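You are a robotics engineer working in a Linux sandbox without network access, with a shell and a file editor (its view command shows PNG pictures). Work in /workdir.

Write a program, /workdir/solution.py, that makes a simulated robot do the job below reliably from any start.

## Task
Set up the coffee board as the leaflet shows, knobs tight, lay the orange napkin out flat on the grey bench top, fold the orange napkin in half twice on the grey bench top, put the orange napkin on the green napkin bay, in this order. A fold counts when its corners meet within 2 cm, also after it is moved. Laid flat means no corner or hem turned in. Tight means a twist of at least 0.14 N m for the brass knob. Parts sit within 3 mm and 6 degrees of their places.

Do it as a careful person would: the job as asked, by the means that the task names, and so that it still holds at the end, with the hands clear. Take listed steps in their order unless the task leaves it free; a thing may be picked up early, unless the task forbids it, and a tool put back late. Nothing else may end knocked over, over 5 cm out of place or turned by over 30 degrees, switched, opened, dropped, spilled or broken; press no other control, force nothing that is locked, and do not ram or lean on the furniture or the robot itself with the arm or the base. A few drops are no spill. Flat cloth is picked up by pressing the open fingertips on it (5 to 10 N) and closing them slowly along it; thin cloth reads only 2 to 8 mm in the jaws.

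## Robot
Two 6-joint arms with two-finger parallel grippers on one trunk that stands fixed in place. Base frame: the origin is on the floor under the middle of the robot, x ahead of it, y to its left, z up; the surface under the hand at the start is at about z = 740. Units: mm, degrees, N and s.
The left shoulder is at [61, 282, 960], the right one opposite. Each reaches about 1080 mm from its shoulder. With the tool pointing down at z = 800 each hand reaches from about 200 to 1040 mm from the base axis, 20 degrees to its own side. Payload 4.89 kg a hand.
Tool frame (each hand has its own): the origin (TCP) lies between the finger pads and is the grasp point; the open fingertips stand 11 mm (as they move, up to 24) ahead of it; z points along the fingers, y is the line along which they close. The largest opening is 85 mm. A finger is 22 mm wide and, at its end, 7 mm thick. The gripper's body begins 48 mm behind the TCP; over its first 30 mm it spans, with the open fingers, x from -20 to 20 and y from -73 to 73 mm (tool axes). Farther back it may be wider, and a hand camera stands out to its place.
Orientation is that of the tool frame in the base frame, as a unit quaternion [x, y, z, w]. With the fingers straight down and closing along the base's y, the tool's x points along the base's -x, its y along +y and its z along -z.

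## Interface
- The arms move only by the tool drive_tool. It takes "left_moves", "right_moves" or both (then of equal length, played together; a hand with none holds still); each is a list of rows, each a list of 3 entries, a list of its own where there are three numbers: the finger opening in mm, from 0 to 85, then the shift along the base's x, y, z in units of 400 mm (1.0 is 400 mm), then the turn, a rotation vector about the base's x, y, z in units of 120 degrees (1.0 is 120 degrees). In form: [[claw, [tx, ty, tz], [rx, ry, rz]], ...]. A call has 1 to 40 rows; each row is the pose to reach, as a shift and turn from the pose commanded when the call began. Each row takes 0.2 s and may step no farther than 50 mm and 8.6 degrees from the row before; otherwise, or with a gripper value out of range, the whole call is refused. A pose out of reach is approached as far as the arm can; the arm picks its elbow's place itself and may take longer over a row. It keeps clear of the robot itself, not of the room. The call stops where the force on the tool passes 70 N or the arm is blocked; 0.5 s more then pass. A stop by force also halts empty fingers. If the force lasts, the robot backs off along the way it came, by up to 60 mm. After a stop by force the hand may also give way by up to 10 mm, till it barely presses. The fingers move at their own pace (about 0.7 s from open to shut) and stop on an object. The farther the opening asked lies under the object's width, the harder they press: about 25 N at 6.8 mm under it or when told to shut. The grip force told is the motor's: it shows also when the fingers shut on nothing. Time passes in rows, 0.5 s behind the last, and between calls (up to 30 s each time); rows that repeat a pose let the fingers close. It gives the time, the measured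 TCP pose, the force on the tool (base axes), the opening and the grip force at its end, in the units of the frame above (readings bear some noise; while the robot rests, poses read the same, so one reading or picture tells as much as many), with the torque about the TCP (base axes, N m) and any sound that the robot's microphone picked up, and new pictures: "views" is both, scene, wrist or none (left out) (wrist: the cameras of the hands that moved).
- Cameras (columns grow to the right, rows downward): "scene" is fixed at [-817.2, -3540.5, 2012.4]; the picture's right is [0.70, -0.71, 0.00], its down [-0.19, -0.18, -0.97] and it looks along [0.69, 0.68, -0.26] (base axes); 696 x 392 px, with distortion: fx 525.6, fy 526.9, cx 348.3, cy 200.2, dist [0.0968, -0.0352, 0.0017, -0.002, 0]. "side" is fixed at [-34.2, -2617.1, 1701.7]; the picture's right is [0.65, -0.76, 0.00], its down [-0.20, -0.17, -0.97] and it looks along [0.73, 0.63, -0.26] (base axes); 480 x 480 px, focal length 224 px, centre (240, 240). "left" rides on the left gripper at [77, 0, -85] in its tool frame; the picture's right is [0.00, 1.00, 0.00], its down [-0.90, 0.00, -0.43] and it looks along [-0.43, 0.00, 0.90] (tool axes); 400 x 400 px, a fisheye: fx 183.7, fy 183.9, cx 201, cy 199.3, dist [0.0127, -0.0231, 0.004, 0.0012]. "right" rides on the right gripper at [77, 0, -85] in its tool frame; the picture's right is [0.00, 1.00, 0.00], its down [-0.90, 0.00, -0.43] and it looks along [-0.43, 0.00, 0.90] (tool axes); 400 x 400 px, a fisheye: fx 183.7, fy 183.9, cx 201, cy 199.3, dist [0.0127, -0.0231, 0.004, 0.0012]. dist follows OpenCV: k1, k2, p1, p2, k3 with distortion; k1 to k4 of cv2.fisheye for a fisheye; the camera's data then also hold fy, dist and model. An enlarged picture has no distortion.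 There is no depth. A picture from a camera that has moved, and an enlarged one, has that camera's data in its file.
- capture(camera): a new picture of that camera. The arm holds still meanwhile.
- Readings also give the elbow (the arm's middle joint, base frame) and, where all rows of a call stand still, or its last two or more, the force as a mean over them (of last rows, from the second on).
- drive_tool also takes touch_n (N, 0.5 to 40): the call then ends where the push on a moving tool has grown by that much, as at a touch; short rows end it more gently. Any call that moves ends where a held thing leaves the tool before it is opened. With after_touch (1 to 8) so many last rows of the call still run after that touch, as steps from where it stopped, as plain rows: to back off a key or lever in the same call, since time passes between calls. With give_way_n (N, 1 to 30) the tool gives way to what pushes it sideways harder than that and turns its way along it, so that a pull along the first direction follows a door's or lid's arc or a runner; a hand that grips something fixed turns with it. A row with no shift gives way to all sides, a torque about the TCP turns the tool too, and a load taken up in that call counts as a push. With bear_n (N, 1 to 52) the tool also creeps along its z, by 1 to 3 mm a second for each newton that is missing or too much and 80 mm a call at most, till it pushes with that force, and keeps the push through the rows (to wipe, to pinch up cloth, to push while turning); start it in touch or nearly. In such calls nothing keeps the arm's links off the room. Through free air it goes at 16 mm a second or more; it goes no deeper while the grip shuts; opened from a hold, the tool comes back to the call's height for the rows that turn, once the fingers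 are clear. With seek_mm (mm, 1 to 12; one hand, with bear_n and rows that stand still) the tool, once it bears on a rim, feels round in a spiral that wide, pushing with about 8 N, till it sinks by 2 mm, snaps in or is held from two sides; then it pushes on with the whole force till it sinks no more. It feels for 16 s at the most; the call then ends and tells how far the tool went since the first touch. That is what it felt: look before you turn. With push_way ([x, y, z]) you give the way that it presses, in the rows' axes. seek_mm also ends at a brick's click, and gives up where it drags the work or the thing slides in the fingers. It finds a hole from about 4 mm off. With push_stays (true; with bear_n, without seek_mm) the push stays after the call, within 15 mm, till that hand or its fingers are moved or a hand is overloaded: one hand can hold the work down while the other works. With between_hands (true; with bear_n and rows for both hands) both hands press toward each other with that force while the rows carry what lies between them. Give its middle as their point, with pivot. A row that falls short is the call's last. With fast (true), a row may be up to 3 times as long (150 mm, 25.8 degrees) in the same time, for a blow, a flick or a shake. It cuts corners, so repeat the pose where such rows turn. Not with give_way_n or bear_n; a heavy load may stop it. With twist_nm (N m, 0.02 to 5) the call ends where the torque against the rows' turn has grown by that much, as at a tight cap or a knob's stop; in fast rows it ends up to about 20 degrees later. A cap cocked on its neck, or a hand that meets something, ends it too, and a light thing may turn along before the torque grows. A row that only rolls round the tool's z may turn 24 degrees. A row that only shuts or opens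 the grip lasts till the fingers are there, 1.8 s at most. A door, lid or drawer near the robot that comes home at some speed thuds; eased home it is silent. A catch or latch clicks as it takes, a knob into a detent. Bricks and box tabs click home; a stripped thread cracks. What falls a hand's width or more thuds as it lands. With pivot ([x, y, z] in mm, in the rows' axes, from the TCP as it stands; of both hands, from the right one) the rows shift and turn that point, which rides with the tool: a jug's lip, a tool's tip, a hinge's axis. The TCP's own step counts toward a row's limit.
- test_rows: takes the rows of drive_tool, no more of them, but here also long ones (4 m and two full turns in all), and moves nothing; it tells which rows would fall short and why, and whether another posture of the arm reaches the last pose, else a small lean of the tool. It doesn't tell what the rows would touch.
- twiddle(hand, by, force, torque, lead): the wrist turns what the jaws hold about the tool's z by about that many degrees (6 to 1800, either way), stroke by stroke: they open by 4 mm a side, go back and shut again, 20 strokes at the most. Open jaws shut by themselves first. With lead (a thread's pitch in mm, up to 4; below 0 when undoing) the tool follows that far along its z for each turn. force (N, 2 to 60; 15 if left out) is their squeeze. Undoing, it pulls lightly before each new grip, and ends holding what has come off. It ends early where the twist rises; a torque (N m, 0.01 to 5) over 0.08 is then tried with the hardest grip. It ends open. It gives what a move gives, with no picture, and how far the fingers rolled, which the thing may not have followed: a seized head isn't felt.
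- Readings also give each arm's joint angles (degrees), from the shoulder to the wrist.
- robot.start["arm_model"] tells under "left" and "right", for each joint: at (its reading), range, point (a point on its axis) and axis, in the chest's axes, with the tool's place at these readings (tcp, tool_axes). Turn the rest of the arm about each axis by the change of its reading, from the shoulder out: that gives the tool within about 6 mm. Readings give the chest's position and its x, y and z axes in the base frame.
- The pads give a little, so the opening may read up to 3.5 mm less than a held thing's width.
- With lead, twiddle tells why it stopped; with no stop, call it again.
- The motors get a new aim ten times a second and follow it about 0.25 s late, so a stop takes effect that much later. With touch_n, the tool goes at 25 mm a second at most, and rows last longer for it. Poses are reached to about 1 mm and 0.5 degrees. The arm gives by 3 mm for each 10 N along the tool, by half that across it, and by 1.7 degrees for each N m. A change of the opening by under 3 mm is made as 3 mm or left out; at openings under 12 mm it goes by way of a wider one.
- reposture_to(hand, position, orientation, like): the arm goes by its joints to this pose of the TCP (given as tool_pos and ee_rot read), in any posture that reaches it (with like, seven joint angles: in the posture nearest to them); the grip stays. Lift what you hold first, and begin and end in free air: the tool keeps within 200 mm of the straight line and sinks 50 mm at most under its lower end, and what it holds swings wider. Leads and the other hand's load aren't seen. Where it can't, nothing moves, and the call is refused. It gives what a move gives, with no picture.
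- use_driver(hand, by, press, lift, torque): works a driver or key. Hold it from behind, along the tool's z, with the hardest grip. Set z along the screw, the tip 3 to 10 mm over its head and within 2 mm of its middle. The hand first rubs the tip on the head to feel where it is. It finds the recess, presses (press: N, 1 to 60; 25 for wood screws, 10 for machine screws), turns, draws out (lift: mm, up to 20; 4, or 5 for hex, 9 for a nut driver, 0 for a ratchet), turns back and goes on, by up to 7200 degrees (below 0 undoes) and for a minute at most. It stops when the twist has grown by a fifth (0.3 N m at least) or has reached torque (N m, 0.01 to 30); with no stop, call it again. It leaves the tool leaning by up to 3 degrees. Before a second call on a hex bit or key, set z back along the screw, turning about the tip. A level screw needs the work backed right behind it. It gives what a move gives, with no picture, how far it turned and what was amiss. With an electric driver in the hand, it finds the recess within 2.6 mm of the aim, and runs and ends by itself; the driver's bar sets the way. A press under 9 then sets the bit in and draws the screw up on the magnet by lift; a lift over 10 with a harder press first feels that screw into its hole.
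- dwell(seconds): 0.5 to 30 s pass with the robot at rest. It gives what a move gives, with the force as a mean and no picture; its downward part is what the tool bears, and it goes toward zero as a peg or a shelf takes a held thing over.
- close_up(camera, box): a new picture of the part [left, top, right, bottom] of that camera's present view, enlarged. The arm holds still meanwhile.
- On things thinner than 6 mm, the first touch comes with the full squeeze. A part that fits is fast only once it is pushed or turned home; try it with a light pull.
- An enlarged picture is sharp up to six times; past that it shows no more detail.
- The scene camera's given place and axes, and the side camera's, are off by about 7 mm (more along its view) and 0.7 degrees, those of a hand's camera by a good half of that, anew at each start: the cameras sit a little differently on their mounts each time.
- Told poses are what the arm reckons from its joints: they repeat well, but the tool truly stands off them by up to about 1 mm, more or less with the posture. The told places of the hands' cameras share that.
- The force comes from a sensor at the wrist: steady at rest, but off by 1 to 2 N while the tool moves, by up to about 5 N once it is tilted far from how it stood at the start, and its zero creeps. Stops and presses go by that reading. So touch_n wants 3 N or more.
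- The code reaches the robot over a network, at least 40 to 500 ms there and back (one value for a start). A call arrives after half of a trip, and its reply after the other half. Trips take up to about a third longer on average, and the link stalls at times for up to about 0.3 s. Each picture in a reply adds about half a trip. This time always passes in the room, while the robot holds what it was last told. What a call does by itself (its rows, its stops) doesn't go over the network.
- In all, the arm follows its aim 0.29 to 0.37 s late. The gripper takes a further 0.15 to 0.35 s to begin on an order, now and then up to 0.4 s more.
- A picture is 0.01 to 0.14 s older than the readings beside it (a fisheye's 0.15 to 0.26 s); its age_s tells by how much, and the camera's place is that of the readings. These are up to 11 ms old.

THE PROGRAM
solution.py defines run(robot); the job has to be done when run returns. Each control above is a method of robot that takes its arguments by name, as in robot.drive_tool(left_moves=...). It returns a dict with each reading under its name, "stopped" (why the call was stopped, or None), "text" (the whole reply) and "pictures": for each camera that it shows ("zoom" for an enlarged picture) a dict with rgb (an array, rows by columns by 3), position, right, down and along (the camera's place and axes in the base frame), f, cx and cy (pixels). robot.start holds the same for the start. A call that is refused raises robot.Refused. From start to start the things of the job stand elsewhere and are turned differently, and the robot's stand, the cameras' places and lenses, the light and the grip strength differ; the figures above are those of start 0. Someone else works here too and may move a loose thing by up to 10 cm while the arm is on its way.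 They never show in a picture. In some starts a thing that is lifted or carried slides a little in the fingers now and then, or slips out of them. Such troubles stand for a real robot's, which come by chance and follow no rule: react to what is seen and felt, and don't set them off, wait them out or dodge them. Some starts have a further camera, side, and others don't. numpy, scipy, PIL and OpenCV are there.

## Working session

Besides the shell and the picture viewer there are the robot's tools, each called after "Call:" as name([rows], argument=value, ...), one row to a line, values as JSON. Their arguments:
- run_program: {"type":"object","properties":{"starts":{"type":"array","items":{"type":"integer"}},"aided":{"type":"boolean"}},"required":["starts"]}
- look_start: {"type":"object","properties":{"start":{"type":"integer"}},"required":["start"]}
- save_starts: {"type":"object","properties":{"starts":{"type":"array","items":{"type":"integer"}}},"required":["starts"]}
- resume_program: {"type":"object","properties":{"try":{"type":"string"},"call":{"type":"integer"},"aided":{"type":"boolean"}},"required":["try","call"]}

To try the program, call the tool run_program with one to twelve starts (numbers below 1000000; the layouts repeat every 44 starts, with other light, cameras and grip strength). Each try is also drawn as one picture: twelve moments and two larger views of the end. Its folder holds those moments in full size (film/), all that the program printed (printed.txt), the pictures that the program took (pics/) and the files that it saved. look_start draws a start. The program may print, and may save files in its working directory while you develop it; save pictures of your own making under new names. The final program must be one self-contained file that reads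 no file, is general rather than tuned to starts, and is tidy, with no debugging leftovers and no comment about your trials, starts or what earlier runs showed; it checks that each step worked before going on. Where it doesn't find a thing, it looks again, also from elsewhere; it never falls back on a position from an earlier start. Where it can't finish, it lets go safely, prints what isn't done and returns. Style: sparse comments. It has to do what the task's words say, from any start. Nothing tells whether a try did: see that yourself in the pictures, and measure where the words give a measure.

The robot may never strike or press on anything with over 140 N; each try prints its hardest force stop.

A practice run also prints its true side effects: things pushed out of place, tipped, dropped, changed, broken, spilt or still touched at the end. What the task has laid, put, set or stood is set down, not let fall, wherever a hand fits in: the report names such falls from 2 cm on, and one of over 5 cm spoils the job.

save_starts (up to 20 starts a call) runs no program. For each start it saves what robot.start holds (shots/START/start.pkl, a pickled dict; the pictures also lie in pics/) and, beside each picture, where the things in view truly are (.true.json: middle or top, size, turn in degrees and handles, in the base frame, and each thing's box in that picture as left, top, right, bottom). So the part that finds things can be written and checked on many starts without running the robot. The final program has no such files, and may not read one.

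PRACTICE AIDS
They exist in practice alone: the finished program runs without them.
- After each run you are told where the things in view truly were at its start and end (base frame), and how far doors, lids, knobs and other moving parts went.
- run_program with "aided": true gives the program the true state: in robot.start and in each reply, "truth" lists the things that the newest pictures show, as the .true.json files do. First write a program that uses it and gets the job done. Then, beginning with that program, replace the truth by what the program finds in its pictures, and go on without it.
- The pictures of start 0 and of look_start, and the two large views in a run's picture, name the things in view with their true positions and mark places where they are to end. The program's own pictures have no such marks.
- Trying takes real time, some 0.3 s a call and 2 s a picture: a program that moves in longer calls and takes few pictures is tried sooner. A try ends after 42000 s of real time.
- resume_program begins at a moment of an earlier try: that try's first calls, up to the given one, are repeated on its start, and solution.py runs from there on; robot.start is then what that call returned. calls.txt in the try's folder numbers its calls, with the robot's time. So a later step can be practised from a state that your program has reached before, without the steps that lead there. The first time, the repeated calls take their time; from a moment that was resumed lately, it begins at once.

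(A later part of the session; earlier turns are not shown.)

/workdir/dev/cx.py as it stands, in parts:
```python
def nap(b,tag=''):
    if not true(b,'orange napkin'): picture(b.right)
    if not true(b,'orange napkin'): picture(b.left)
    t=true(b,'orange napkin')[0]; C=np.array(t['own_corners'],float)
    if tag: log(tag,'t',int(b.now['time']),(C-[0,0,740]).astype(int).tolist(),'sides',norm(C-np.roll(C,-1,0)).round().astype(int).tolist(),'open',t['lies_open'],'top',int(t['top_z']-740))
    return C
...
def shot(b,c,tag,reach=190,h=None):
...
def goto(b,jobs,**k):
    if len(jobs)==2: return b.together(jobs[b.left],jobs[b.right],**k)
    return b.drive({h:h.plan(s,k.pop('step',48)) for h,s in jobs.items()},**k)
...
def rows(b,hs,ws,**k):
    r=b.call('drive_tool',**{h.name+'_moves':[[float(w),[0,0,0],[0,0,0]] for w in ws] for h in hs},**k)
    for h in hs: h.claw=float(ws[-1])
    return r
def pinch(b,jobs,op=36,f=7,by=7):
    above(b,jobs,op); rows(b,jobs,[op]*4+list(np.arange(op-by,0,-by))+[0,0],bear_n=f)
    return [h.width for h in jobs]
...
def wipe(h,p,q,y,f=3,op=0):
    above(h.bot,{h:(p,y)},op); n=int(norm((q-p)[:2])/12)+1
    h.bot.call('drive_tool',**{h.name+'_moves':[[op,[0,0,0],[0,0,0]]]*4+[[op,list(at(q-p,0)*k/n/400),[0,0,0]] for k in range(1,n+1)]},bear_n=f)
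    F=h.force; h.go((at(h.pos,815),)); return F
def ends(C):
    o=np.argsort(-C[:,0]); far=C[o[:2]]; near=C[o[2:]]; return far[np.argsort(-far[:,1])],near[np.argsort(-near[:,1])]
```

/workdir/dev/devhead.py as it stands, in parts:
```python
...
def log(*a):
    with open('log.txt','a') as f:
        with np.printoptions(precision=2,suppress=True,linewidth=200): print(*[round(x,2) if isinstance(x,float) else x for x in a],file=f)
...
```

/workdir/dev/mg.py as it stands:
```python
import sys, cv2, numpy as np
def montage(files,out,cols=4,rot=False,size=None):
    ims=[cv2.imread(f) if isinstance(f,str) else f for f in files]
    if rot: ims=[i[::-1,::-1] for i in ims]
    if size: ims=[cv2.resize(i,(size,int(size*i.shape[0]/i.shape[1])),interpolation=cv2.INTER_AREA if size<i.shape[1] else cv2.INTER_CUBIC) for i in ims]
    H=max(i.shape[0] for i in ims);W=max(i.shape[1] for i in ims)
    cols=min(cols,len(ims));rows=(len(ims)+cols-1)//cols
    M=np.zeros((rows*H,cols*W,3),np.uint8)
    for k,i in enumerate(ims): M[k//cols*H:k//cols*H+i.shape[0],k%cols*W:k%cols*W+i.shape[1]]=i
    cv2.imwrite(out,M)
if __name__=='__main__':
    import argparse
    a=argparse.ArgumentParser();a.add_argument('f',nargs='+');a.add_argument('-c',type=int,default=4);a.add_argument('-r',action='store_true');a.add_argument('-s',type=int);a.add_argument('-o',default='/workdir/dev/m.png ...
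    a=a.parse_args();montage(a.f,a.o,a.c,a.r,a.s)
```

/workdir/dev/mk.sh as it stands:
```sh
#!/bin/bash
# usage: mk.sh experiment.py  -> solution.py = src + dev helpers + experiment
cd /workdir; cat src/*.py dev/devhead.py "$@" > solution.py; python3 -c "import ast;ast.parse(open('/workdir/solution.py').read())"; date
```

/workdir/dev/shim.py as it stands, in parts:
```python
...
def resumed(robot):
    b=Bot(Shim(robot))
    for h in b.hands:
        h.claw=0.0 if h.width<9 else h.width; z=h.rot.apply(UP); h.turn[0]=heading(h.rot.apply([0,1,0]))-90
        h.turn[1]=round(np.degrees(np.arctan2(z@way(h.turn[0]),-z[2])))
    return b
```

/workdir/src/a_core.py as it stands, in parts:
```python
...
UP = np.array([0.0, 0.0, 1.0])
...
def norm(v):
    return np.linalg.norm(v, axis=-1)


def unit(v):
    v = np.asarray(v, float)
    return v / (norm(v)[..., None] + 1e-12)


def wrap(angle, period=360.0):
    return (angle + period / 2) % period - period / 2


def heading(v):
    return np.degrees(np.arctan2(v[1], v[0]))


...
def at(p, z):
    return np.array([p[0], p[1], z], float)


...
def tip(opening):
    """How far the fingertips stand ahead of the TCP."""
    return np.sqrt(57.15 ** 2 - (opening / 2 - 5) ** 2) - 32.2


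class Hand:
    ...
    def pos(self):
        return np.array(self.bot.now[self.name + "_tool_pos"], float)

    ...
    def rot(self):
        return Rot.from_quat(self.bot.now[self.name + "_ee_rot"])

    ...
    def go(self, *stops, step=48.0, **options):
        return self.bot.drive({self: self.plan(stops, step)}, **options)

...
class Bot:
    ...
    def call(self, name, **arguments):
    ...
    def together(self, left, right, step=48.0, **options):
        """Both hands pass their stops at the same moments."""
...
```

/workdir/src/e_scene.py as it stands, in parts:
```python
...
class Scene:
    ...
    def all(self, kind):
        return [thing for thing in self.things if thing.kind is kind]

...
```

```bash
cd /workdir && cut -c1-200 runs/018_start33/log.txt; python3 dev/mg.py runs/018_start33/s*.png -c 6 -s 260; grep -E "bear_n|STOP" runs/018_start33/trace.txt | cut -c1-260 | head -12
```

```text
init t 38 [[695, 6, 7], [695, -217, 1], [445, -272, 1], [426, 1, 1]] sides [223, 256, 274, 269] open 0.89 top 18
press [478.9 -44.9 764.8] [-1.4  1.5  7.3]
[-10.7   8.1   3.2]
[ 9.2 -6.7  7.6]
wipe1 t 55 [[817, -128, 1], [808, -339, 1], [568, -276, 1], [780, -203, 1]] sides [211, 248, 224, 84] open 0.37 top 48
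[ 0.4  0.2 -0.2]
wipe2 t 71 [[817, -128, 1], [808, -339, 1], [568, -276, 1], [780, -203, 1]] sides [211, 248, 224, 84] open 0.37 top 48
 lifted rad [1.6] 1.6 [ 595.4 -270.3   63. ] t 84 [[818, -128, 1], [799, -340, 1], [573, -285, 33], [776, -205, 1]] sides [213, 235, 221, 88] open 0.39 top 48
 released t 88 [[818, -128, 1], [799, -340, 1], [564, -285, 1], [775, -204, 1]] sides [213, 241, 226, 87] open 0.41 top 43
rad wiped t 101 [[788, -165, 1], [711, -348, 1], [479, -305, 1], [694, -211, 1]] sides [199, 236, 235, 105] open 0.4 top 45
 lifted tan [2.4] 2.4 [ 506.2 -298.1   63.6] t 117 [[788, -165, 1], [711, -348, 1], [473, -301, 38], [684, -212, 1]] sides [199, 245, 232, 114] open 0.36 top 53
 released t 120 [[787, -165, 1], [711, -348, 1], [474, -310, 2], [684, -212, 1]] sides [198, 240, 232, 113] open 0.39 top 45
tan wiped t 138 [[771, -218, 1], [668, -296, 1], [430, -298, 2], [661, -206, 2]] sides [129, 238, 249, 111] open 0.38 top 48
 lifted edge [1.6] 1.6 [ 443.3 -294.1   64.5] t 156 [[768, -221, 1], [667, -296, 1], [444, -300, 40], [640, -199, 2]] sides [126, 226, 224, 130] open 0.39 top 55
 released t 160 [[768, -221, 1], [668, -296, 1], [440, -290, 10], [640, -199, 2]] sides [125, 228, 220, 130] open 0.39 top 44
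edge wiped t 176 [[753, -223, 1], [659, -301, 1], [409, -305, 1], [638, -199, 2]] sides [122, 250, 252, 117] open 0.41 top 44
2 t=44.3 rt=4 drive_tool {'bear_n': 8, 'push_stays': True} left [478.9, -44.9, 764.8] w=0.0 F=[-1.4, 1.5, 7.3]  ['head pan, tilt: [1.3, 47.1]']
4 t=51.1 rt=31 drive_tool {'bear_n': 3} right [711.8, -228.9, 765.2] w=0.0 F=[-10.7, 8.1, 3.2]  ['head pan, tilt: [1.3, 47.1]']
9 t=60.2 rt=57 drive_tool {'bear_n': 8, 'push_stays': True} right [636.6, -260.0, 765.2] w=0.0 F=[-0.6, -0.3, 7.9]  ['head pan, tilt: [1.3, 47.1]']
11 t=67.1 rt=79 drive_tool {'bear_n': 3} left [817.3, -92.0, 807.4] w=0.0 F=[0.4, 0.2, -0.2]  ['head pan, tilt: [1.3, 47.1]']
17 t=83.0 rt=111 drive_tool {'bear_n': 7} right [595.9, -270.5, 765.5] w=1.6 F=[0.6, 0.0, 5.4]  ['head pan, tilt: [1.3, 47.1]']
25 t=94.2 rt=141 drive_tool {'bear_n': 8, 'push_stays': True} left [740.2, -203.7, 802.5] w=0.0 F=[0.1, 0.5, -0.4]  ['head pan, tilt: [1.3, 47.1]']
27 t=99.1 rt=161 drive_tool {'bear_n': 3} right [549.0, -280.3, 765.9] w=0.0 F=[0.7, 0.5, 2.4]  ['head pan, tilt: [1.3, 47.1]']
33 t=115.3 rt=219 drive_tool {'bear_n': 7} right [507.1, -297.9, 765.5] w=2.4 F=[-4.1, -0.2, 18.2]  ['head pan, tilt: [1.3, 47.1]']
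41 t=129.0 rt=262 drive_tool {'bear_n': 8, 'push_stays': True} left [668.5, -227.5, 765.7] w=0.0 F=[-1.4, 1.4, 9.0]  ['head pan, tilt: [1.3, 47.1]']
43 t=134.0 rt=291 drive_tool {'bear_n': 3} right [460.3, -309.6, 765.9] w=0.0 F=[4.0, 1.5, 1.9]  ['head pan, tilt: [1.3, 47.1]']
49 t=155.0 rt=349 drive_tool {'bear_n': 7} right [443.7, -294.1, 765.7] w=1.6 F=[-1.8, -0.2, 7.7]  ['head pan, tilt: [1.3, 47.1]']
57 t=166.5 rt=384 drive_tool {'bear_n': 8, 'push_stays': True} left [633.0, -225.0, 765.6] w=0.0 F=[-1.6, 1.8, 9.2]  ['head pan, tilt: [1.3, 47.1]']
```

View /workdir/dev/m.png

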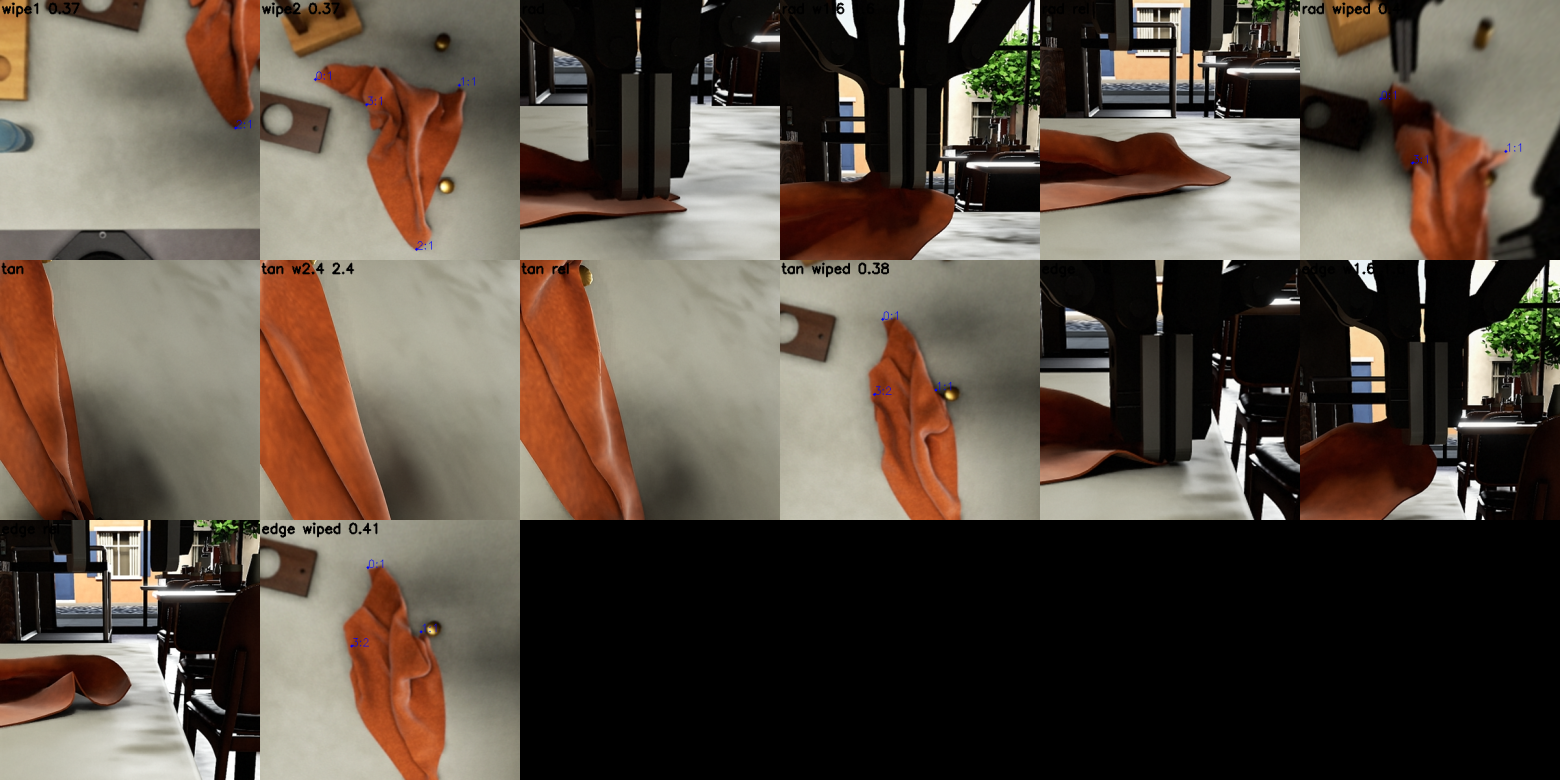

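```bash
cd /workdir && sed -n 1,8p runs/018_start33/trace.txt | cut -c1-260; python3 dev/mg.py runs/018_start33/s{03,04,05,11,12,13}.png -c 3 -s 500 -o dev/m0.png; python3 - <<'E'
import cv2,numpy as np
im=cv2.imread('/workdir/dev/m0.png'); cv2.imwrite('/workdir/dev/m.png',(255*(im/255.)**.55).astype(np.uint8))
E
```

```text
1 t=42.5 rt=0 drive_tool {} left [478.6, -44.7, 769.6] w=0.0 F=[0.1, 0.2, 0.1]  ['head pan, tilt: [1.3, 47.1]']
2 t=44.3 rt=4 drive_tool {'bear_n': 8, 'push_stays': True} left [478.9, -44.9, 764.8] w=0.0 F=[-1.4, 1.5, 7.3]  ['head pan, tilt: [1.3, 47.1]']
3 t=47.1 rt=12 drive_tool {} right [604.1, -149.1, 769.6] w=0.0 F=[0.0, 0.0, -0.2]  ['head pan, tilt: [1.3, 47.1]']
4 t=51.1 rt=31 drive_tool {'bear_n': 3} right [711.8, -228.9, 765.2] w=0.0 F=[-10.7, 8.1, 3.2]  ['head pan, tilt: [1.3, 47.1]']
5 t=52.5 rt=38 drive_tool {} right [710.5, -228.8, 811.7] w=0.0 F=[-10.7, 7.9, -2.2]  ['head pan, tilt: [1.3, 47.1]']
6 t=55.4 rt=47 drive_tool {} left [556.0, 211.7, 955.0] w=0.0 F=[0.0, 0.2, -0.5] right [599.1, -123.1, 1033.4] w=85.2 F=[-0.2, 0.4, 0.1]  ['head pan, tilt: [1.3, 47.1]']
7 t=55.4 rt=47 close_up {'camera': 'right', 'box': [111, 42, 290, 220]}  
8 t=58.4 rt=51 drive_tool {} right [636.4, -260.2, 769.1] w=0.0 F=[-0.1, -0.3, 0.0]  ['head pan, tilt: [1.3, 47.1]']
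```

View /workdir/dev/m.png

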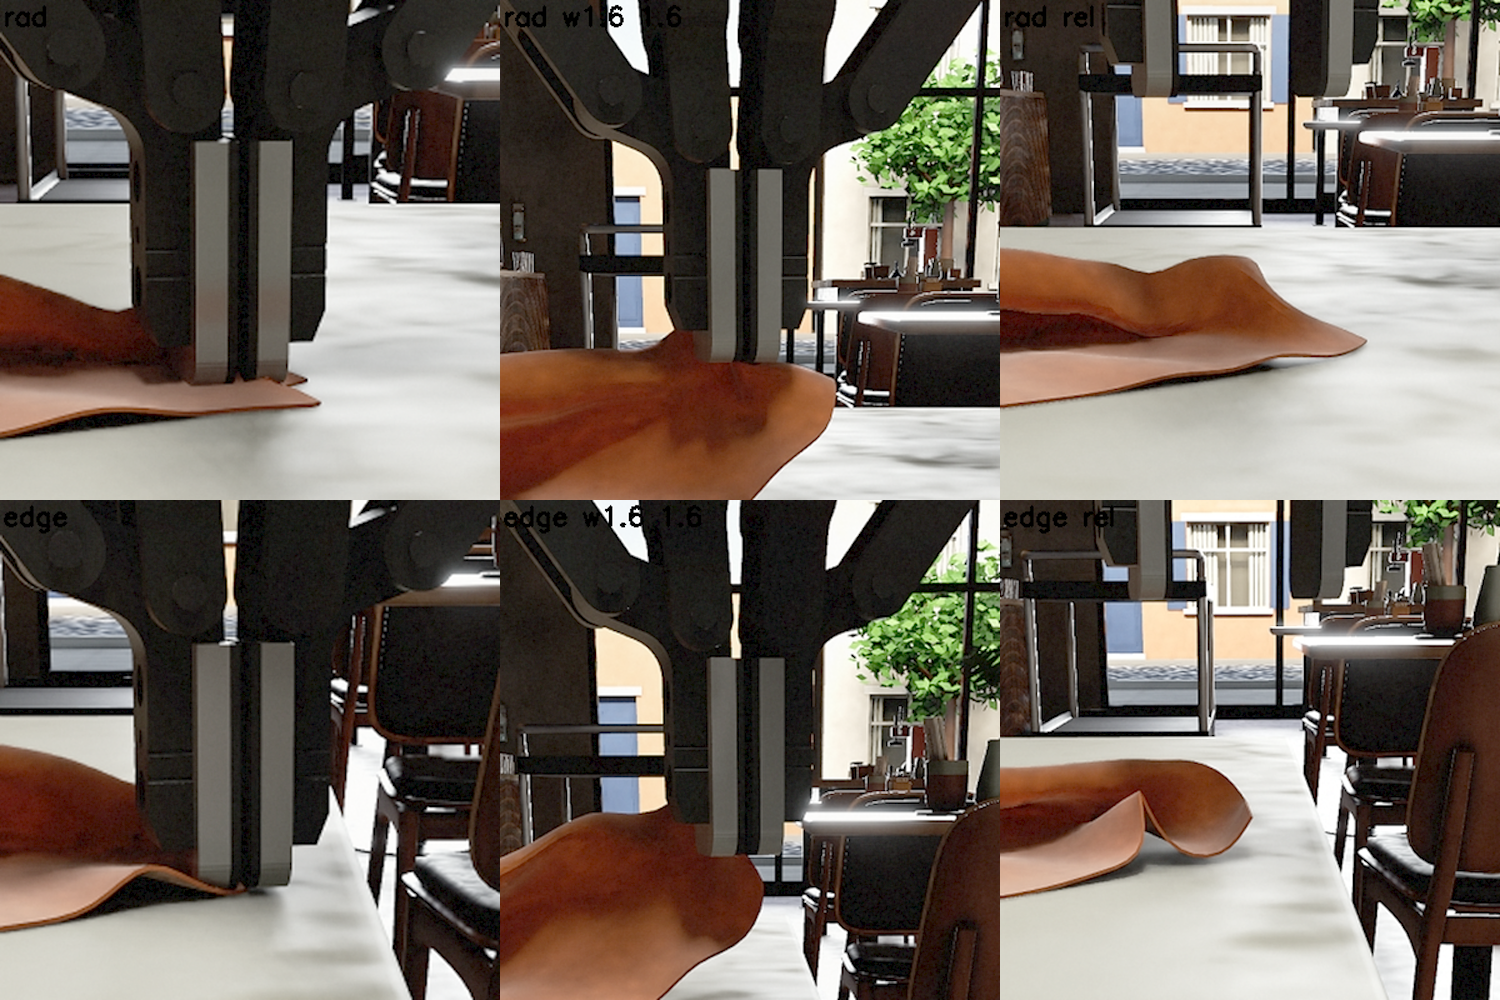

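```bash
cd /workdir && tail -2 runs/017_start11/calls.txt; grep -h STATE runs/017_start11/log.txt | cut -c1-300
cat > dev/c6.py <<'E'
def cpinch(b,jobs,var):
    """jobs: hand -> (corner, inward direction)"""
    kind,ins,op=var
    J={h:(c+d*ins,wrap(heading(d)+(90 if kind=='rad' else 0)-h.side*0,180)) for h,(c,d) in jobs.items()}
    w=pinch(b,J,op,by=6); goto(b,{h:[(h.pos+22*UP,),(None,)] for h in J},step=11); C=nap(b); ok=[]
    for h,w0 in zip(J,w):
        t=h.pos-tip(0)*UP; k=norm(C-t).argmin(); log('  pinch',var,h.name,w0,h.width,'corner',k,'in tool',h.rot.inv().apply(C[k]-t).round(1)); ok.append(h.width>.7)
    return ok
def inward(C,k): return unit(at(unit(C[(k+1)%4]-C[k])+unit(C[k-1]-C[k]),0))
def both(b,yc,W,pts,step=35,yaws=(None,None),**k):
    r=b.together(*[[([x,yc+s*W/2,z+765],y) for x,z in pts] for s,y in zip((1,-1),yaws)],step=step,**k)
    if r['stopped']: log('  STOP',r['stopped'][:80])
    return not r['stopped']
def letgo(b,hs,op=16):
    rows(b,hs,[op,op,op]); goto(b,{h:[(h.pos+20*UP,),(h.pos+60*UP,)] for h in hs},step=20)
def run(robot):
    b=resumed(robot); L,R=b.hands; X=425; yc=20; c=np.array([X+170,yc,740.])
    C=shot(b,c,'init',h=R)
    goto(b,{L:[([560,260,900],(0,0))]})
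    for var in [('tan',3,20),('rad',8,24),('rad',14,30)]:
        if all(cpinch(b,{R:(C[1],unit(at(C[2]-C[1],0)))},var)): break
        C=nap(b)
    R.go((at(R.pos,790)+[-20,-150,0],),step=30); C=nap(b,'r')
    for var in [('tan',3,20),('rad',8,24),('rad',14,30)]:
        if all(cpinch(b,{L:(C[0],unit(at(C[3]-C[0],0)))},var)): break
        C=nap(b)
    W=250
    V=[('tan',3,20),('rad',3,20),('tan',7,30),('rad',9,26),('tan',0,14),('rad',14,30),('tan',3,30),('rad',0,14)]
    for it in range(7):
        goto(b,{h:[(at(h.pos,1000),)] for h in b.hands})
        both(b,yc,W,[(X+15,300)]); 
        if it<2:
            r=b.call('drive_tool',left_moves=[[0,[0,k*2/400,0],[0,0,0]] for k in range(1,21)],right_moves=[[0,[0,0,0],[0,0,0]]]*20,touch_n=3)
            C=nap(b,' taut'); log('  ',L.pos[1]-R.pos[1],L.force,R.force,L.width,R.width,r['stopped']); W=L.pos[1]-R.pos[1]-6
        if it%2: both(b,yc,W,[(X-30,300),(X-30,215),(X+20,190),(X+235,30),(X+275,12),(X+305,3),(X+305,3)])
        else: both(b,yc,W,[(X+10,275),(X+50,245),(X+250,40),(X+285,14),(X+315,3),(X+315,3)])
        nap(b,f' laid {L.width} {R.width}'); letgo(b,b.hands); C=shot(b,c,f'it{it}')
        for k in range(3):
            far,near=ends(C); idx=[norm(C-p).argmin() for p in near]
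            if norm(near[0]-near[1])<190: log('lost'); return
            ok=cpinch(b,{L:(near[0],inward(C,idx[0])),R:(near[1],inward(C,idx[1]))},V[(it+3*k)%8])
            if all(ok): break
            goto(b,{h:[(at(h.pos,768),)] for h in b.hands}); letgo(b,b.hands); C=nap(b,' again')
E
dev/mk.sh dev/shim.py dev/cx.py dev/c6.py
```

```text
289 952.8 s close_up
290 953.6 s close_up
STATE {'things': [('board', [706.99, 404.76, 740.0], -92.06), ('leaflet', [902.49, 13.16, 740.0], -86.11), ('bridge', [751.54, 311.06, 858.0], -92.4), ('filter', [751.38, 309.12, 876.0], -92.52), ('mug', [751.37, 310.02, 748.0], -92.33), ('glass', [642.05, 248.52, 748.0], -92.48), ('dripper', [750.7
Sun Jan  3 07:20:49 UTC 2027
```

Call:
resume_program(try="017_start11", call=290, aided=true)

```text
start 11: the program crashed; ended at 956 s after 3 calls; force stops 0; side effects: none; picture: runs/019_start11/film.png
truly, at the start (base frame, mm): coffee board middle [710.0, 403.0, 753.0], turned -92.0 degrees; stand bridge middle [789.0, -297.0, 745.0], turned -67.0 degrees; coffee dripper middle [494.0, 313.0, 771.0], turned 4.0 degrees; stand post middle [875.0, -75.0, 811.0], turned -75.0 degrees; stand post middle [889.0, -129.0, 811.0], turned -75.0 degrees; mesh filter middle [532.0, 417.0, 762.0], turned -110.0 degrees; enamel mug middle [517.0, 558.0, 770.0], turned 144.0 degrees; sugar pot middle [578.0, 654.0, 760.0], turned 146.0 degrees; milk pot middle [482.0, 159.0, 767.0], turned -42.0 degrees; small water glass middle [560.0, 229.0, 771.0], turned -94.0 degrees; sugar pot lid middle [557.0, 745.0, 752.0], turned 114.0 degrees; brass knob middle [766.0, 54.0, 748.0], turned 0.0 degrees; brass knob middle [632.0, -79.0, 748.0], turned -6.0 degrees; orange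 napkin middle [561.0, -20.0, 757.0], its own corners [[672.0, 48.0, 741.0], [658.0, -9.0, 741.0], [432.0, -57.0, 741.0], [542.0, -39.0, 767.0]], 27% lying open; grey bench top top [780.0, 200.0, 740.0], turned -90.0 degrees; green napkin bay top [714.0, 500.0, 748.0], turned -92.0 degrees
truly, at the end (base frame, mm): coffee board middle [707.0, 403.0, 753.0], turned -93.0 degrees; stand bridge middle [751.0, 308.0, 863.0], turned 88.0 degrees; coffee dripper middle [751.0, 309.0, 887.0], turned 76.0 degrees; stand post middle [753.0, 366.0, 813.0], turned -3.0 degrees; stand post middle [749.0, 252.0, 813.0], turned -94.0 degrees; mesh filter middle [752.0, 309.0, 898.0], turned -52.0 degrees; enamel mug middle [740.0, 309.0, 778.0], turned -93.0 degrees; sugar pot middle [648.0, 375.0, 768.0], turned 145.0 degrees; milk pot middle [645.0, 310.0, 775.0], turned -14.0 degrees; small water glass middle [642.0, 248.0, 779.0], turned -36.0 degrees; sugar pot lid middle [648.0, 375.0, 793.0], turned 36.0 degrees; brass knob middle [753.0, 366.0, 876.0], turned -11.0 degrees; brass knob middle [749.0, 252.0, 876.0], turned 34.0 degrees; orange napkin middle [561.0, -20.0, 757.0], its own corners [[672.0, 48.0, 741.0], [658.0, -9.0, 741.0], [432.0, -57.0, 741.0], [542.0, -39.0, 767.0]], 27% lying open; grey bench top top [780.0, 200.0, 740.0], turned -90.0 degrees; green napkin bay top [712.0, 501.0, 748.0], turned -93.0 degrees
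Traceback (most recent call last):
  File "solution.py", line 176, in call
    reply = getattr(self.robot, name)(**arguments)
Refused: 85.2 is not a number from 0 to 85

The above exception was the direct cause of the following exception:

Traceback (most recent call last):
  File "solution.py", line 1437, in run
    C=shot(b,c,'init',h=R)
  File "solution.py", line 1391, in shot
    b.together(*[[(at(k.pos,max(k.pos[2],860)),),((at(c,1030)+[30,0,0]) if k is h else [560,c[1]+k.side*330,960],(0,0),85 if k is h else None),(None,),(None,)] for k in b.hands])
    ~~~~~~~~~~^^^^^^^^^^^^^^^^^^^^^^^^^^^^^^^^^^^^^^^^^^^^^^^^^^^^^^^^^^^^^^^^^^^^^^^^^^^^^^^^^^^^^^^^^^^^^^^^^^^^^^^^^^^^^^^^^^^^^^^^^^^^^^^^^^^^^^^^^^^^^^^^^^^^^^^^^^^^^^^^^^^^
  File "solution.py", line 215, in together
    return self.drive({self.left: self.left.plan(left, rows=counts),
           ~~~~~~~~~~^^^^^^^^^^^^^^^^^^^^^^^^^^^^^^^^^^^^^^^^^^^^^^^
  File "solution.py", line 197, in drive
    reply = self.call("drive_tool", **{hand.name + "_moves": rows for hand, rows in moves.items()}, **options)
  File "solution.py", line 178, in call
    raise Trouble(f"the robot refused {name}: {refusal}") from refusal
<run_path>.Trouble: the robot refused drive_tool: 85.2 is not a number from 0 to 85
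```

```bash
cd /workdir; cut -c1-170 runs/019_start11/log.txt; python3 dev/mg.py runs/019_start11/s*.png -c 4 -s 330
```

```text
cut: runs/019_start11/log.txt: No such file or directory
[ WARN:0@0.015] global loadsave.cpp:275 findDecoder imread_('runs/019_start11/s*.png'): can't open/read file: check file path/integrity
Traceback (most recent call last):
  File "/workdir/dev/mg.py", line 14, in <module>
    a=a.parse_args();montage(a.f,a.o,a.c,a.r,a.s)
                     ~~~~~~~^^^^^^^^^^^^^^^^^^^^^
  File "/workdir/dev/mg.py", line 5, in montage
    if size: ims=[cv2.resize(i,(size,int(size*i.shape[0]/i.shape[1])),interpolation=cv2.INTER_AREA if size<i.shape[1] else cv2.INTER_CUBIC) for i in ims]
                                              ^^^^^^^
AttributeError: 'NoneType' object has no attribute 'shape'
```

View /workdir/dev/m.png

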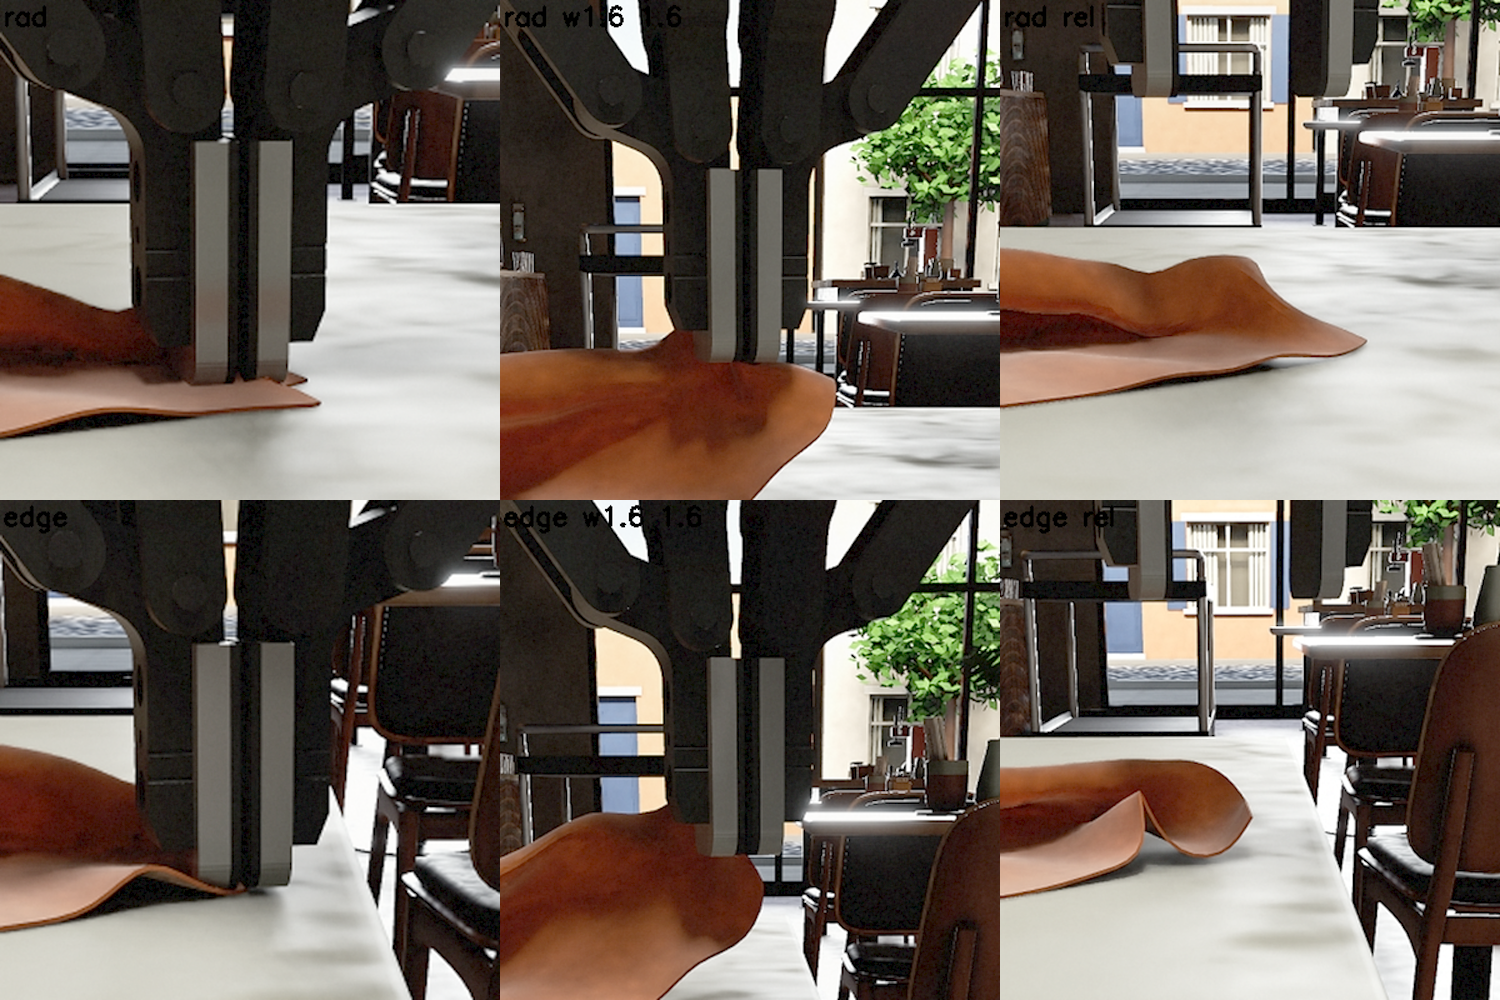

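```bash
cd /workdir && sed -i 's/else h.width; z=/else min(85.0,h.width); z=/' dev/shim.py && sed -i "s/^    C=shot(b,c,'init',h=R)/    goto(b,{h:[(at(h.pos,1030),)] for h in b.hands}); goto(b,{L:[([560,350,1030],(0,0))]}); C=shot(b,c,'init',h=R)/" dev/c6.py && dev/mk.sh dev/shim.py dev/cx.py dev/c6.py
```

```text
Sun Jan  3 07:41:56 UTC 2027
```

Call:
resume_program(try="017_start11", call=290, aided=true)

```text
start 11: the program ran to its end; ended at 1045 s after 34 calls; force stops 0; side effects: pressed on the robot itself with the arm or base; picture: runs/020_start11/film.png
truly, at the start (base frame, mm): coffee board middle [710.0, 403.0, 753.0], turned -92.0 degrees; stand bridge middle [789.0, -297.0, 745.0], turned -67.0 degrees; coffee dripper middle [494.0, 313.0, 771.0], turned 4.0 degrees; stand post middle [875.0, -75.0, 811.0], turned -75.0 degrees; stand post middle [889.0, -129.0, 811.0], turned -75.0 degrees; mesh filter middle [532.0, 417.0, 762.0], turned -110.0 degrees; enamel mug middle [517.0, 558.0, 770.0], turned 144.0 degrees; sugar pot middle [578.0, 654.0, 760.0], turned 146.0 degrees; milk pot middle [482.0, 159.0, 767.0], turned -42.0 degrees; small water glass middle [560.0, 229.0, 771.0], turned -94.0 degrees; sugar pot lid middle [557.0, 745.0, 752.0], turned 114.0 degrees; brass knob middle [766.0, 54.0, 748.0], turned 0.0 degrees; brass knob middle [632.0, -79.0, 748.0], turned -6.0 degrees; orange napkin middle [561.0, -20.0, 757.0], its own corners [[672.0, 48.0, 741.0], [658.0, -9.0, 741.0], [432.0, -57.0, 741.0], [542.0, -39.0, 767.0]], 27% lying open; grey bench top top [780.0, 200.0, 740.0], turned -90.0 degrees; green napkin bay top [714.0, 500.0, 748.0], turned -92.0 degrees
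truly, at the end (base frame, mm): coffee board middle [720.0, 403.0, 753.0], turned -90.0 degrees; stand bridge middle [768.0, 310.0, 863.0], turned 91.0 degrees; coffee dripper middle [768.0, 310.0, 887.0], turned -64.0 degrees; stand post middle [768.0, 368.0, 813.0], turned 0.0 degrees; stand post middle [769.0, 253.0, 813.0], turned -91.0 degrees; mesh filter middle [768.0, 308.0, 898.0], turned -155.0 degrees; enamel mug middle [757.0, 310.0, 778.0], turned -90.0 degrees; sugar pot middle [662.0, 371.0, 768.0], turned 147.0 degrees; milk pot middle [662.0, 306.0, 775.0], turned -11.0 degrees; small water glass middle [662.0, 245.0, 779.0], turned -33.0 degrees; sugar pot lid middle [662.0, 372.0, 793.0], turned 39.0 degrees; brass knob middle [768.0, 368.0, 876.0], turned -8.0 degrees; brass knob middle [769.0, 253.0, 876.0], turned 37.0 degrees; orange napkin middle [610.0, -151.0, 750.0], its own corners [[519.0, -67.0, 746.0], [764.0, -115.0, 741.0], [617.0, -124.0, 741.0], [447.0, -179.0, 741.0]], 51% lying open; grey bench top top [780.0, 200.0, 740.0], turned -90.0 degrees; green napkin bay top [719.0, 501.0, 748.0], turned -90.0 degrees
```

```bash
cd /workdir; cut -c1-170 runs/020_start11/log.txt; python3 dev/mg.py runs/020_start11/s*.png -c 4 -s 330
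```

```text
init t 964 [[672, 48, 1], [658, -9, 1], [432, -57, 1], [542, -39, 27]] sides [59, 231, 114, 159] open 0.27 top 56
  pinch ('tan', 3, 20) right 0.0 0.0 corner 1 in tool [-4.7  4.8 18.4]
  pinch ('rad', 8, 24) right 0.0 0.0 corner 1 in tool [ 0.6 13.3 19.9]
  pinch ('rad', 14, 30) right 2.3 2.3 corner 1 in tool [-4.  10.7  0.2]
r t 1001 [[670, -98, 1], [642, -157, 24], [471, -56, 1], [546, -118, 22]] sides [69, 200, 100, 127] open 0.26 top 49
  pinch ('tan', 3, 20) left 0.0 0.0 corner 0 in tool [ -6.2 -23.4  52.6]
  pinch ('rad', 8, 24) left 24.1 0.0 corner 0 in tool [-10.7 -22.3  47.2]
  pinch ('rad', 14, 30) left 29.2 0.0 corner 0 in tool [-36.4 -61.9  49.1]
 taut t 1031 [[428, -56, 70], [453, -108, 297], [466, -129, 96], [385, -129, -8]] sides [234, 203, 132, 115] open 0.15 top 310
   290.4 [-0.1  0.  -0.9] [0.5 0.4 0.6] 0.0 2.3 None
 laid 0.0 2.3 t 1036 [[520, -67, 6], [749, -121, 1], [618, -124, 1], [447, -179, 1]] sides [235, 131, 180, 134] open 0.5 top 34
it0 t 1044 [[519, -67, 6], [764, -115, 1], [617, -124, 1], [447, -179, 1]] sides [250, 147, 179, 133] open 0.51 top 34
lost
```

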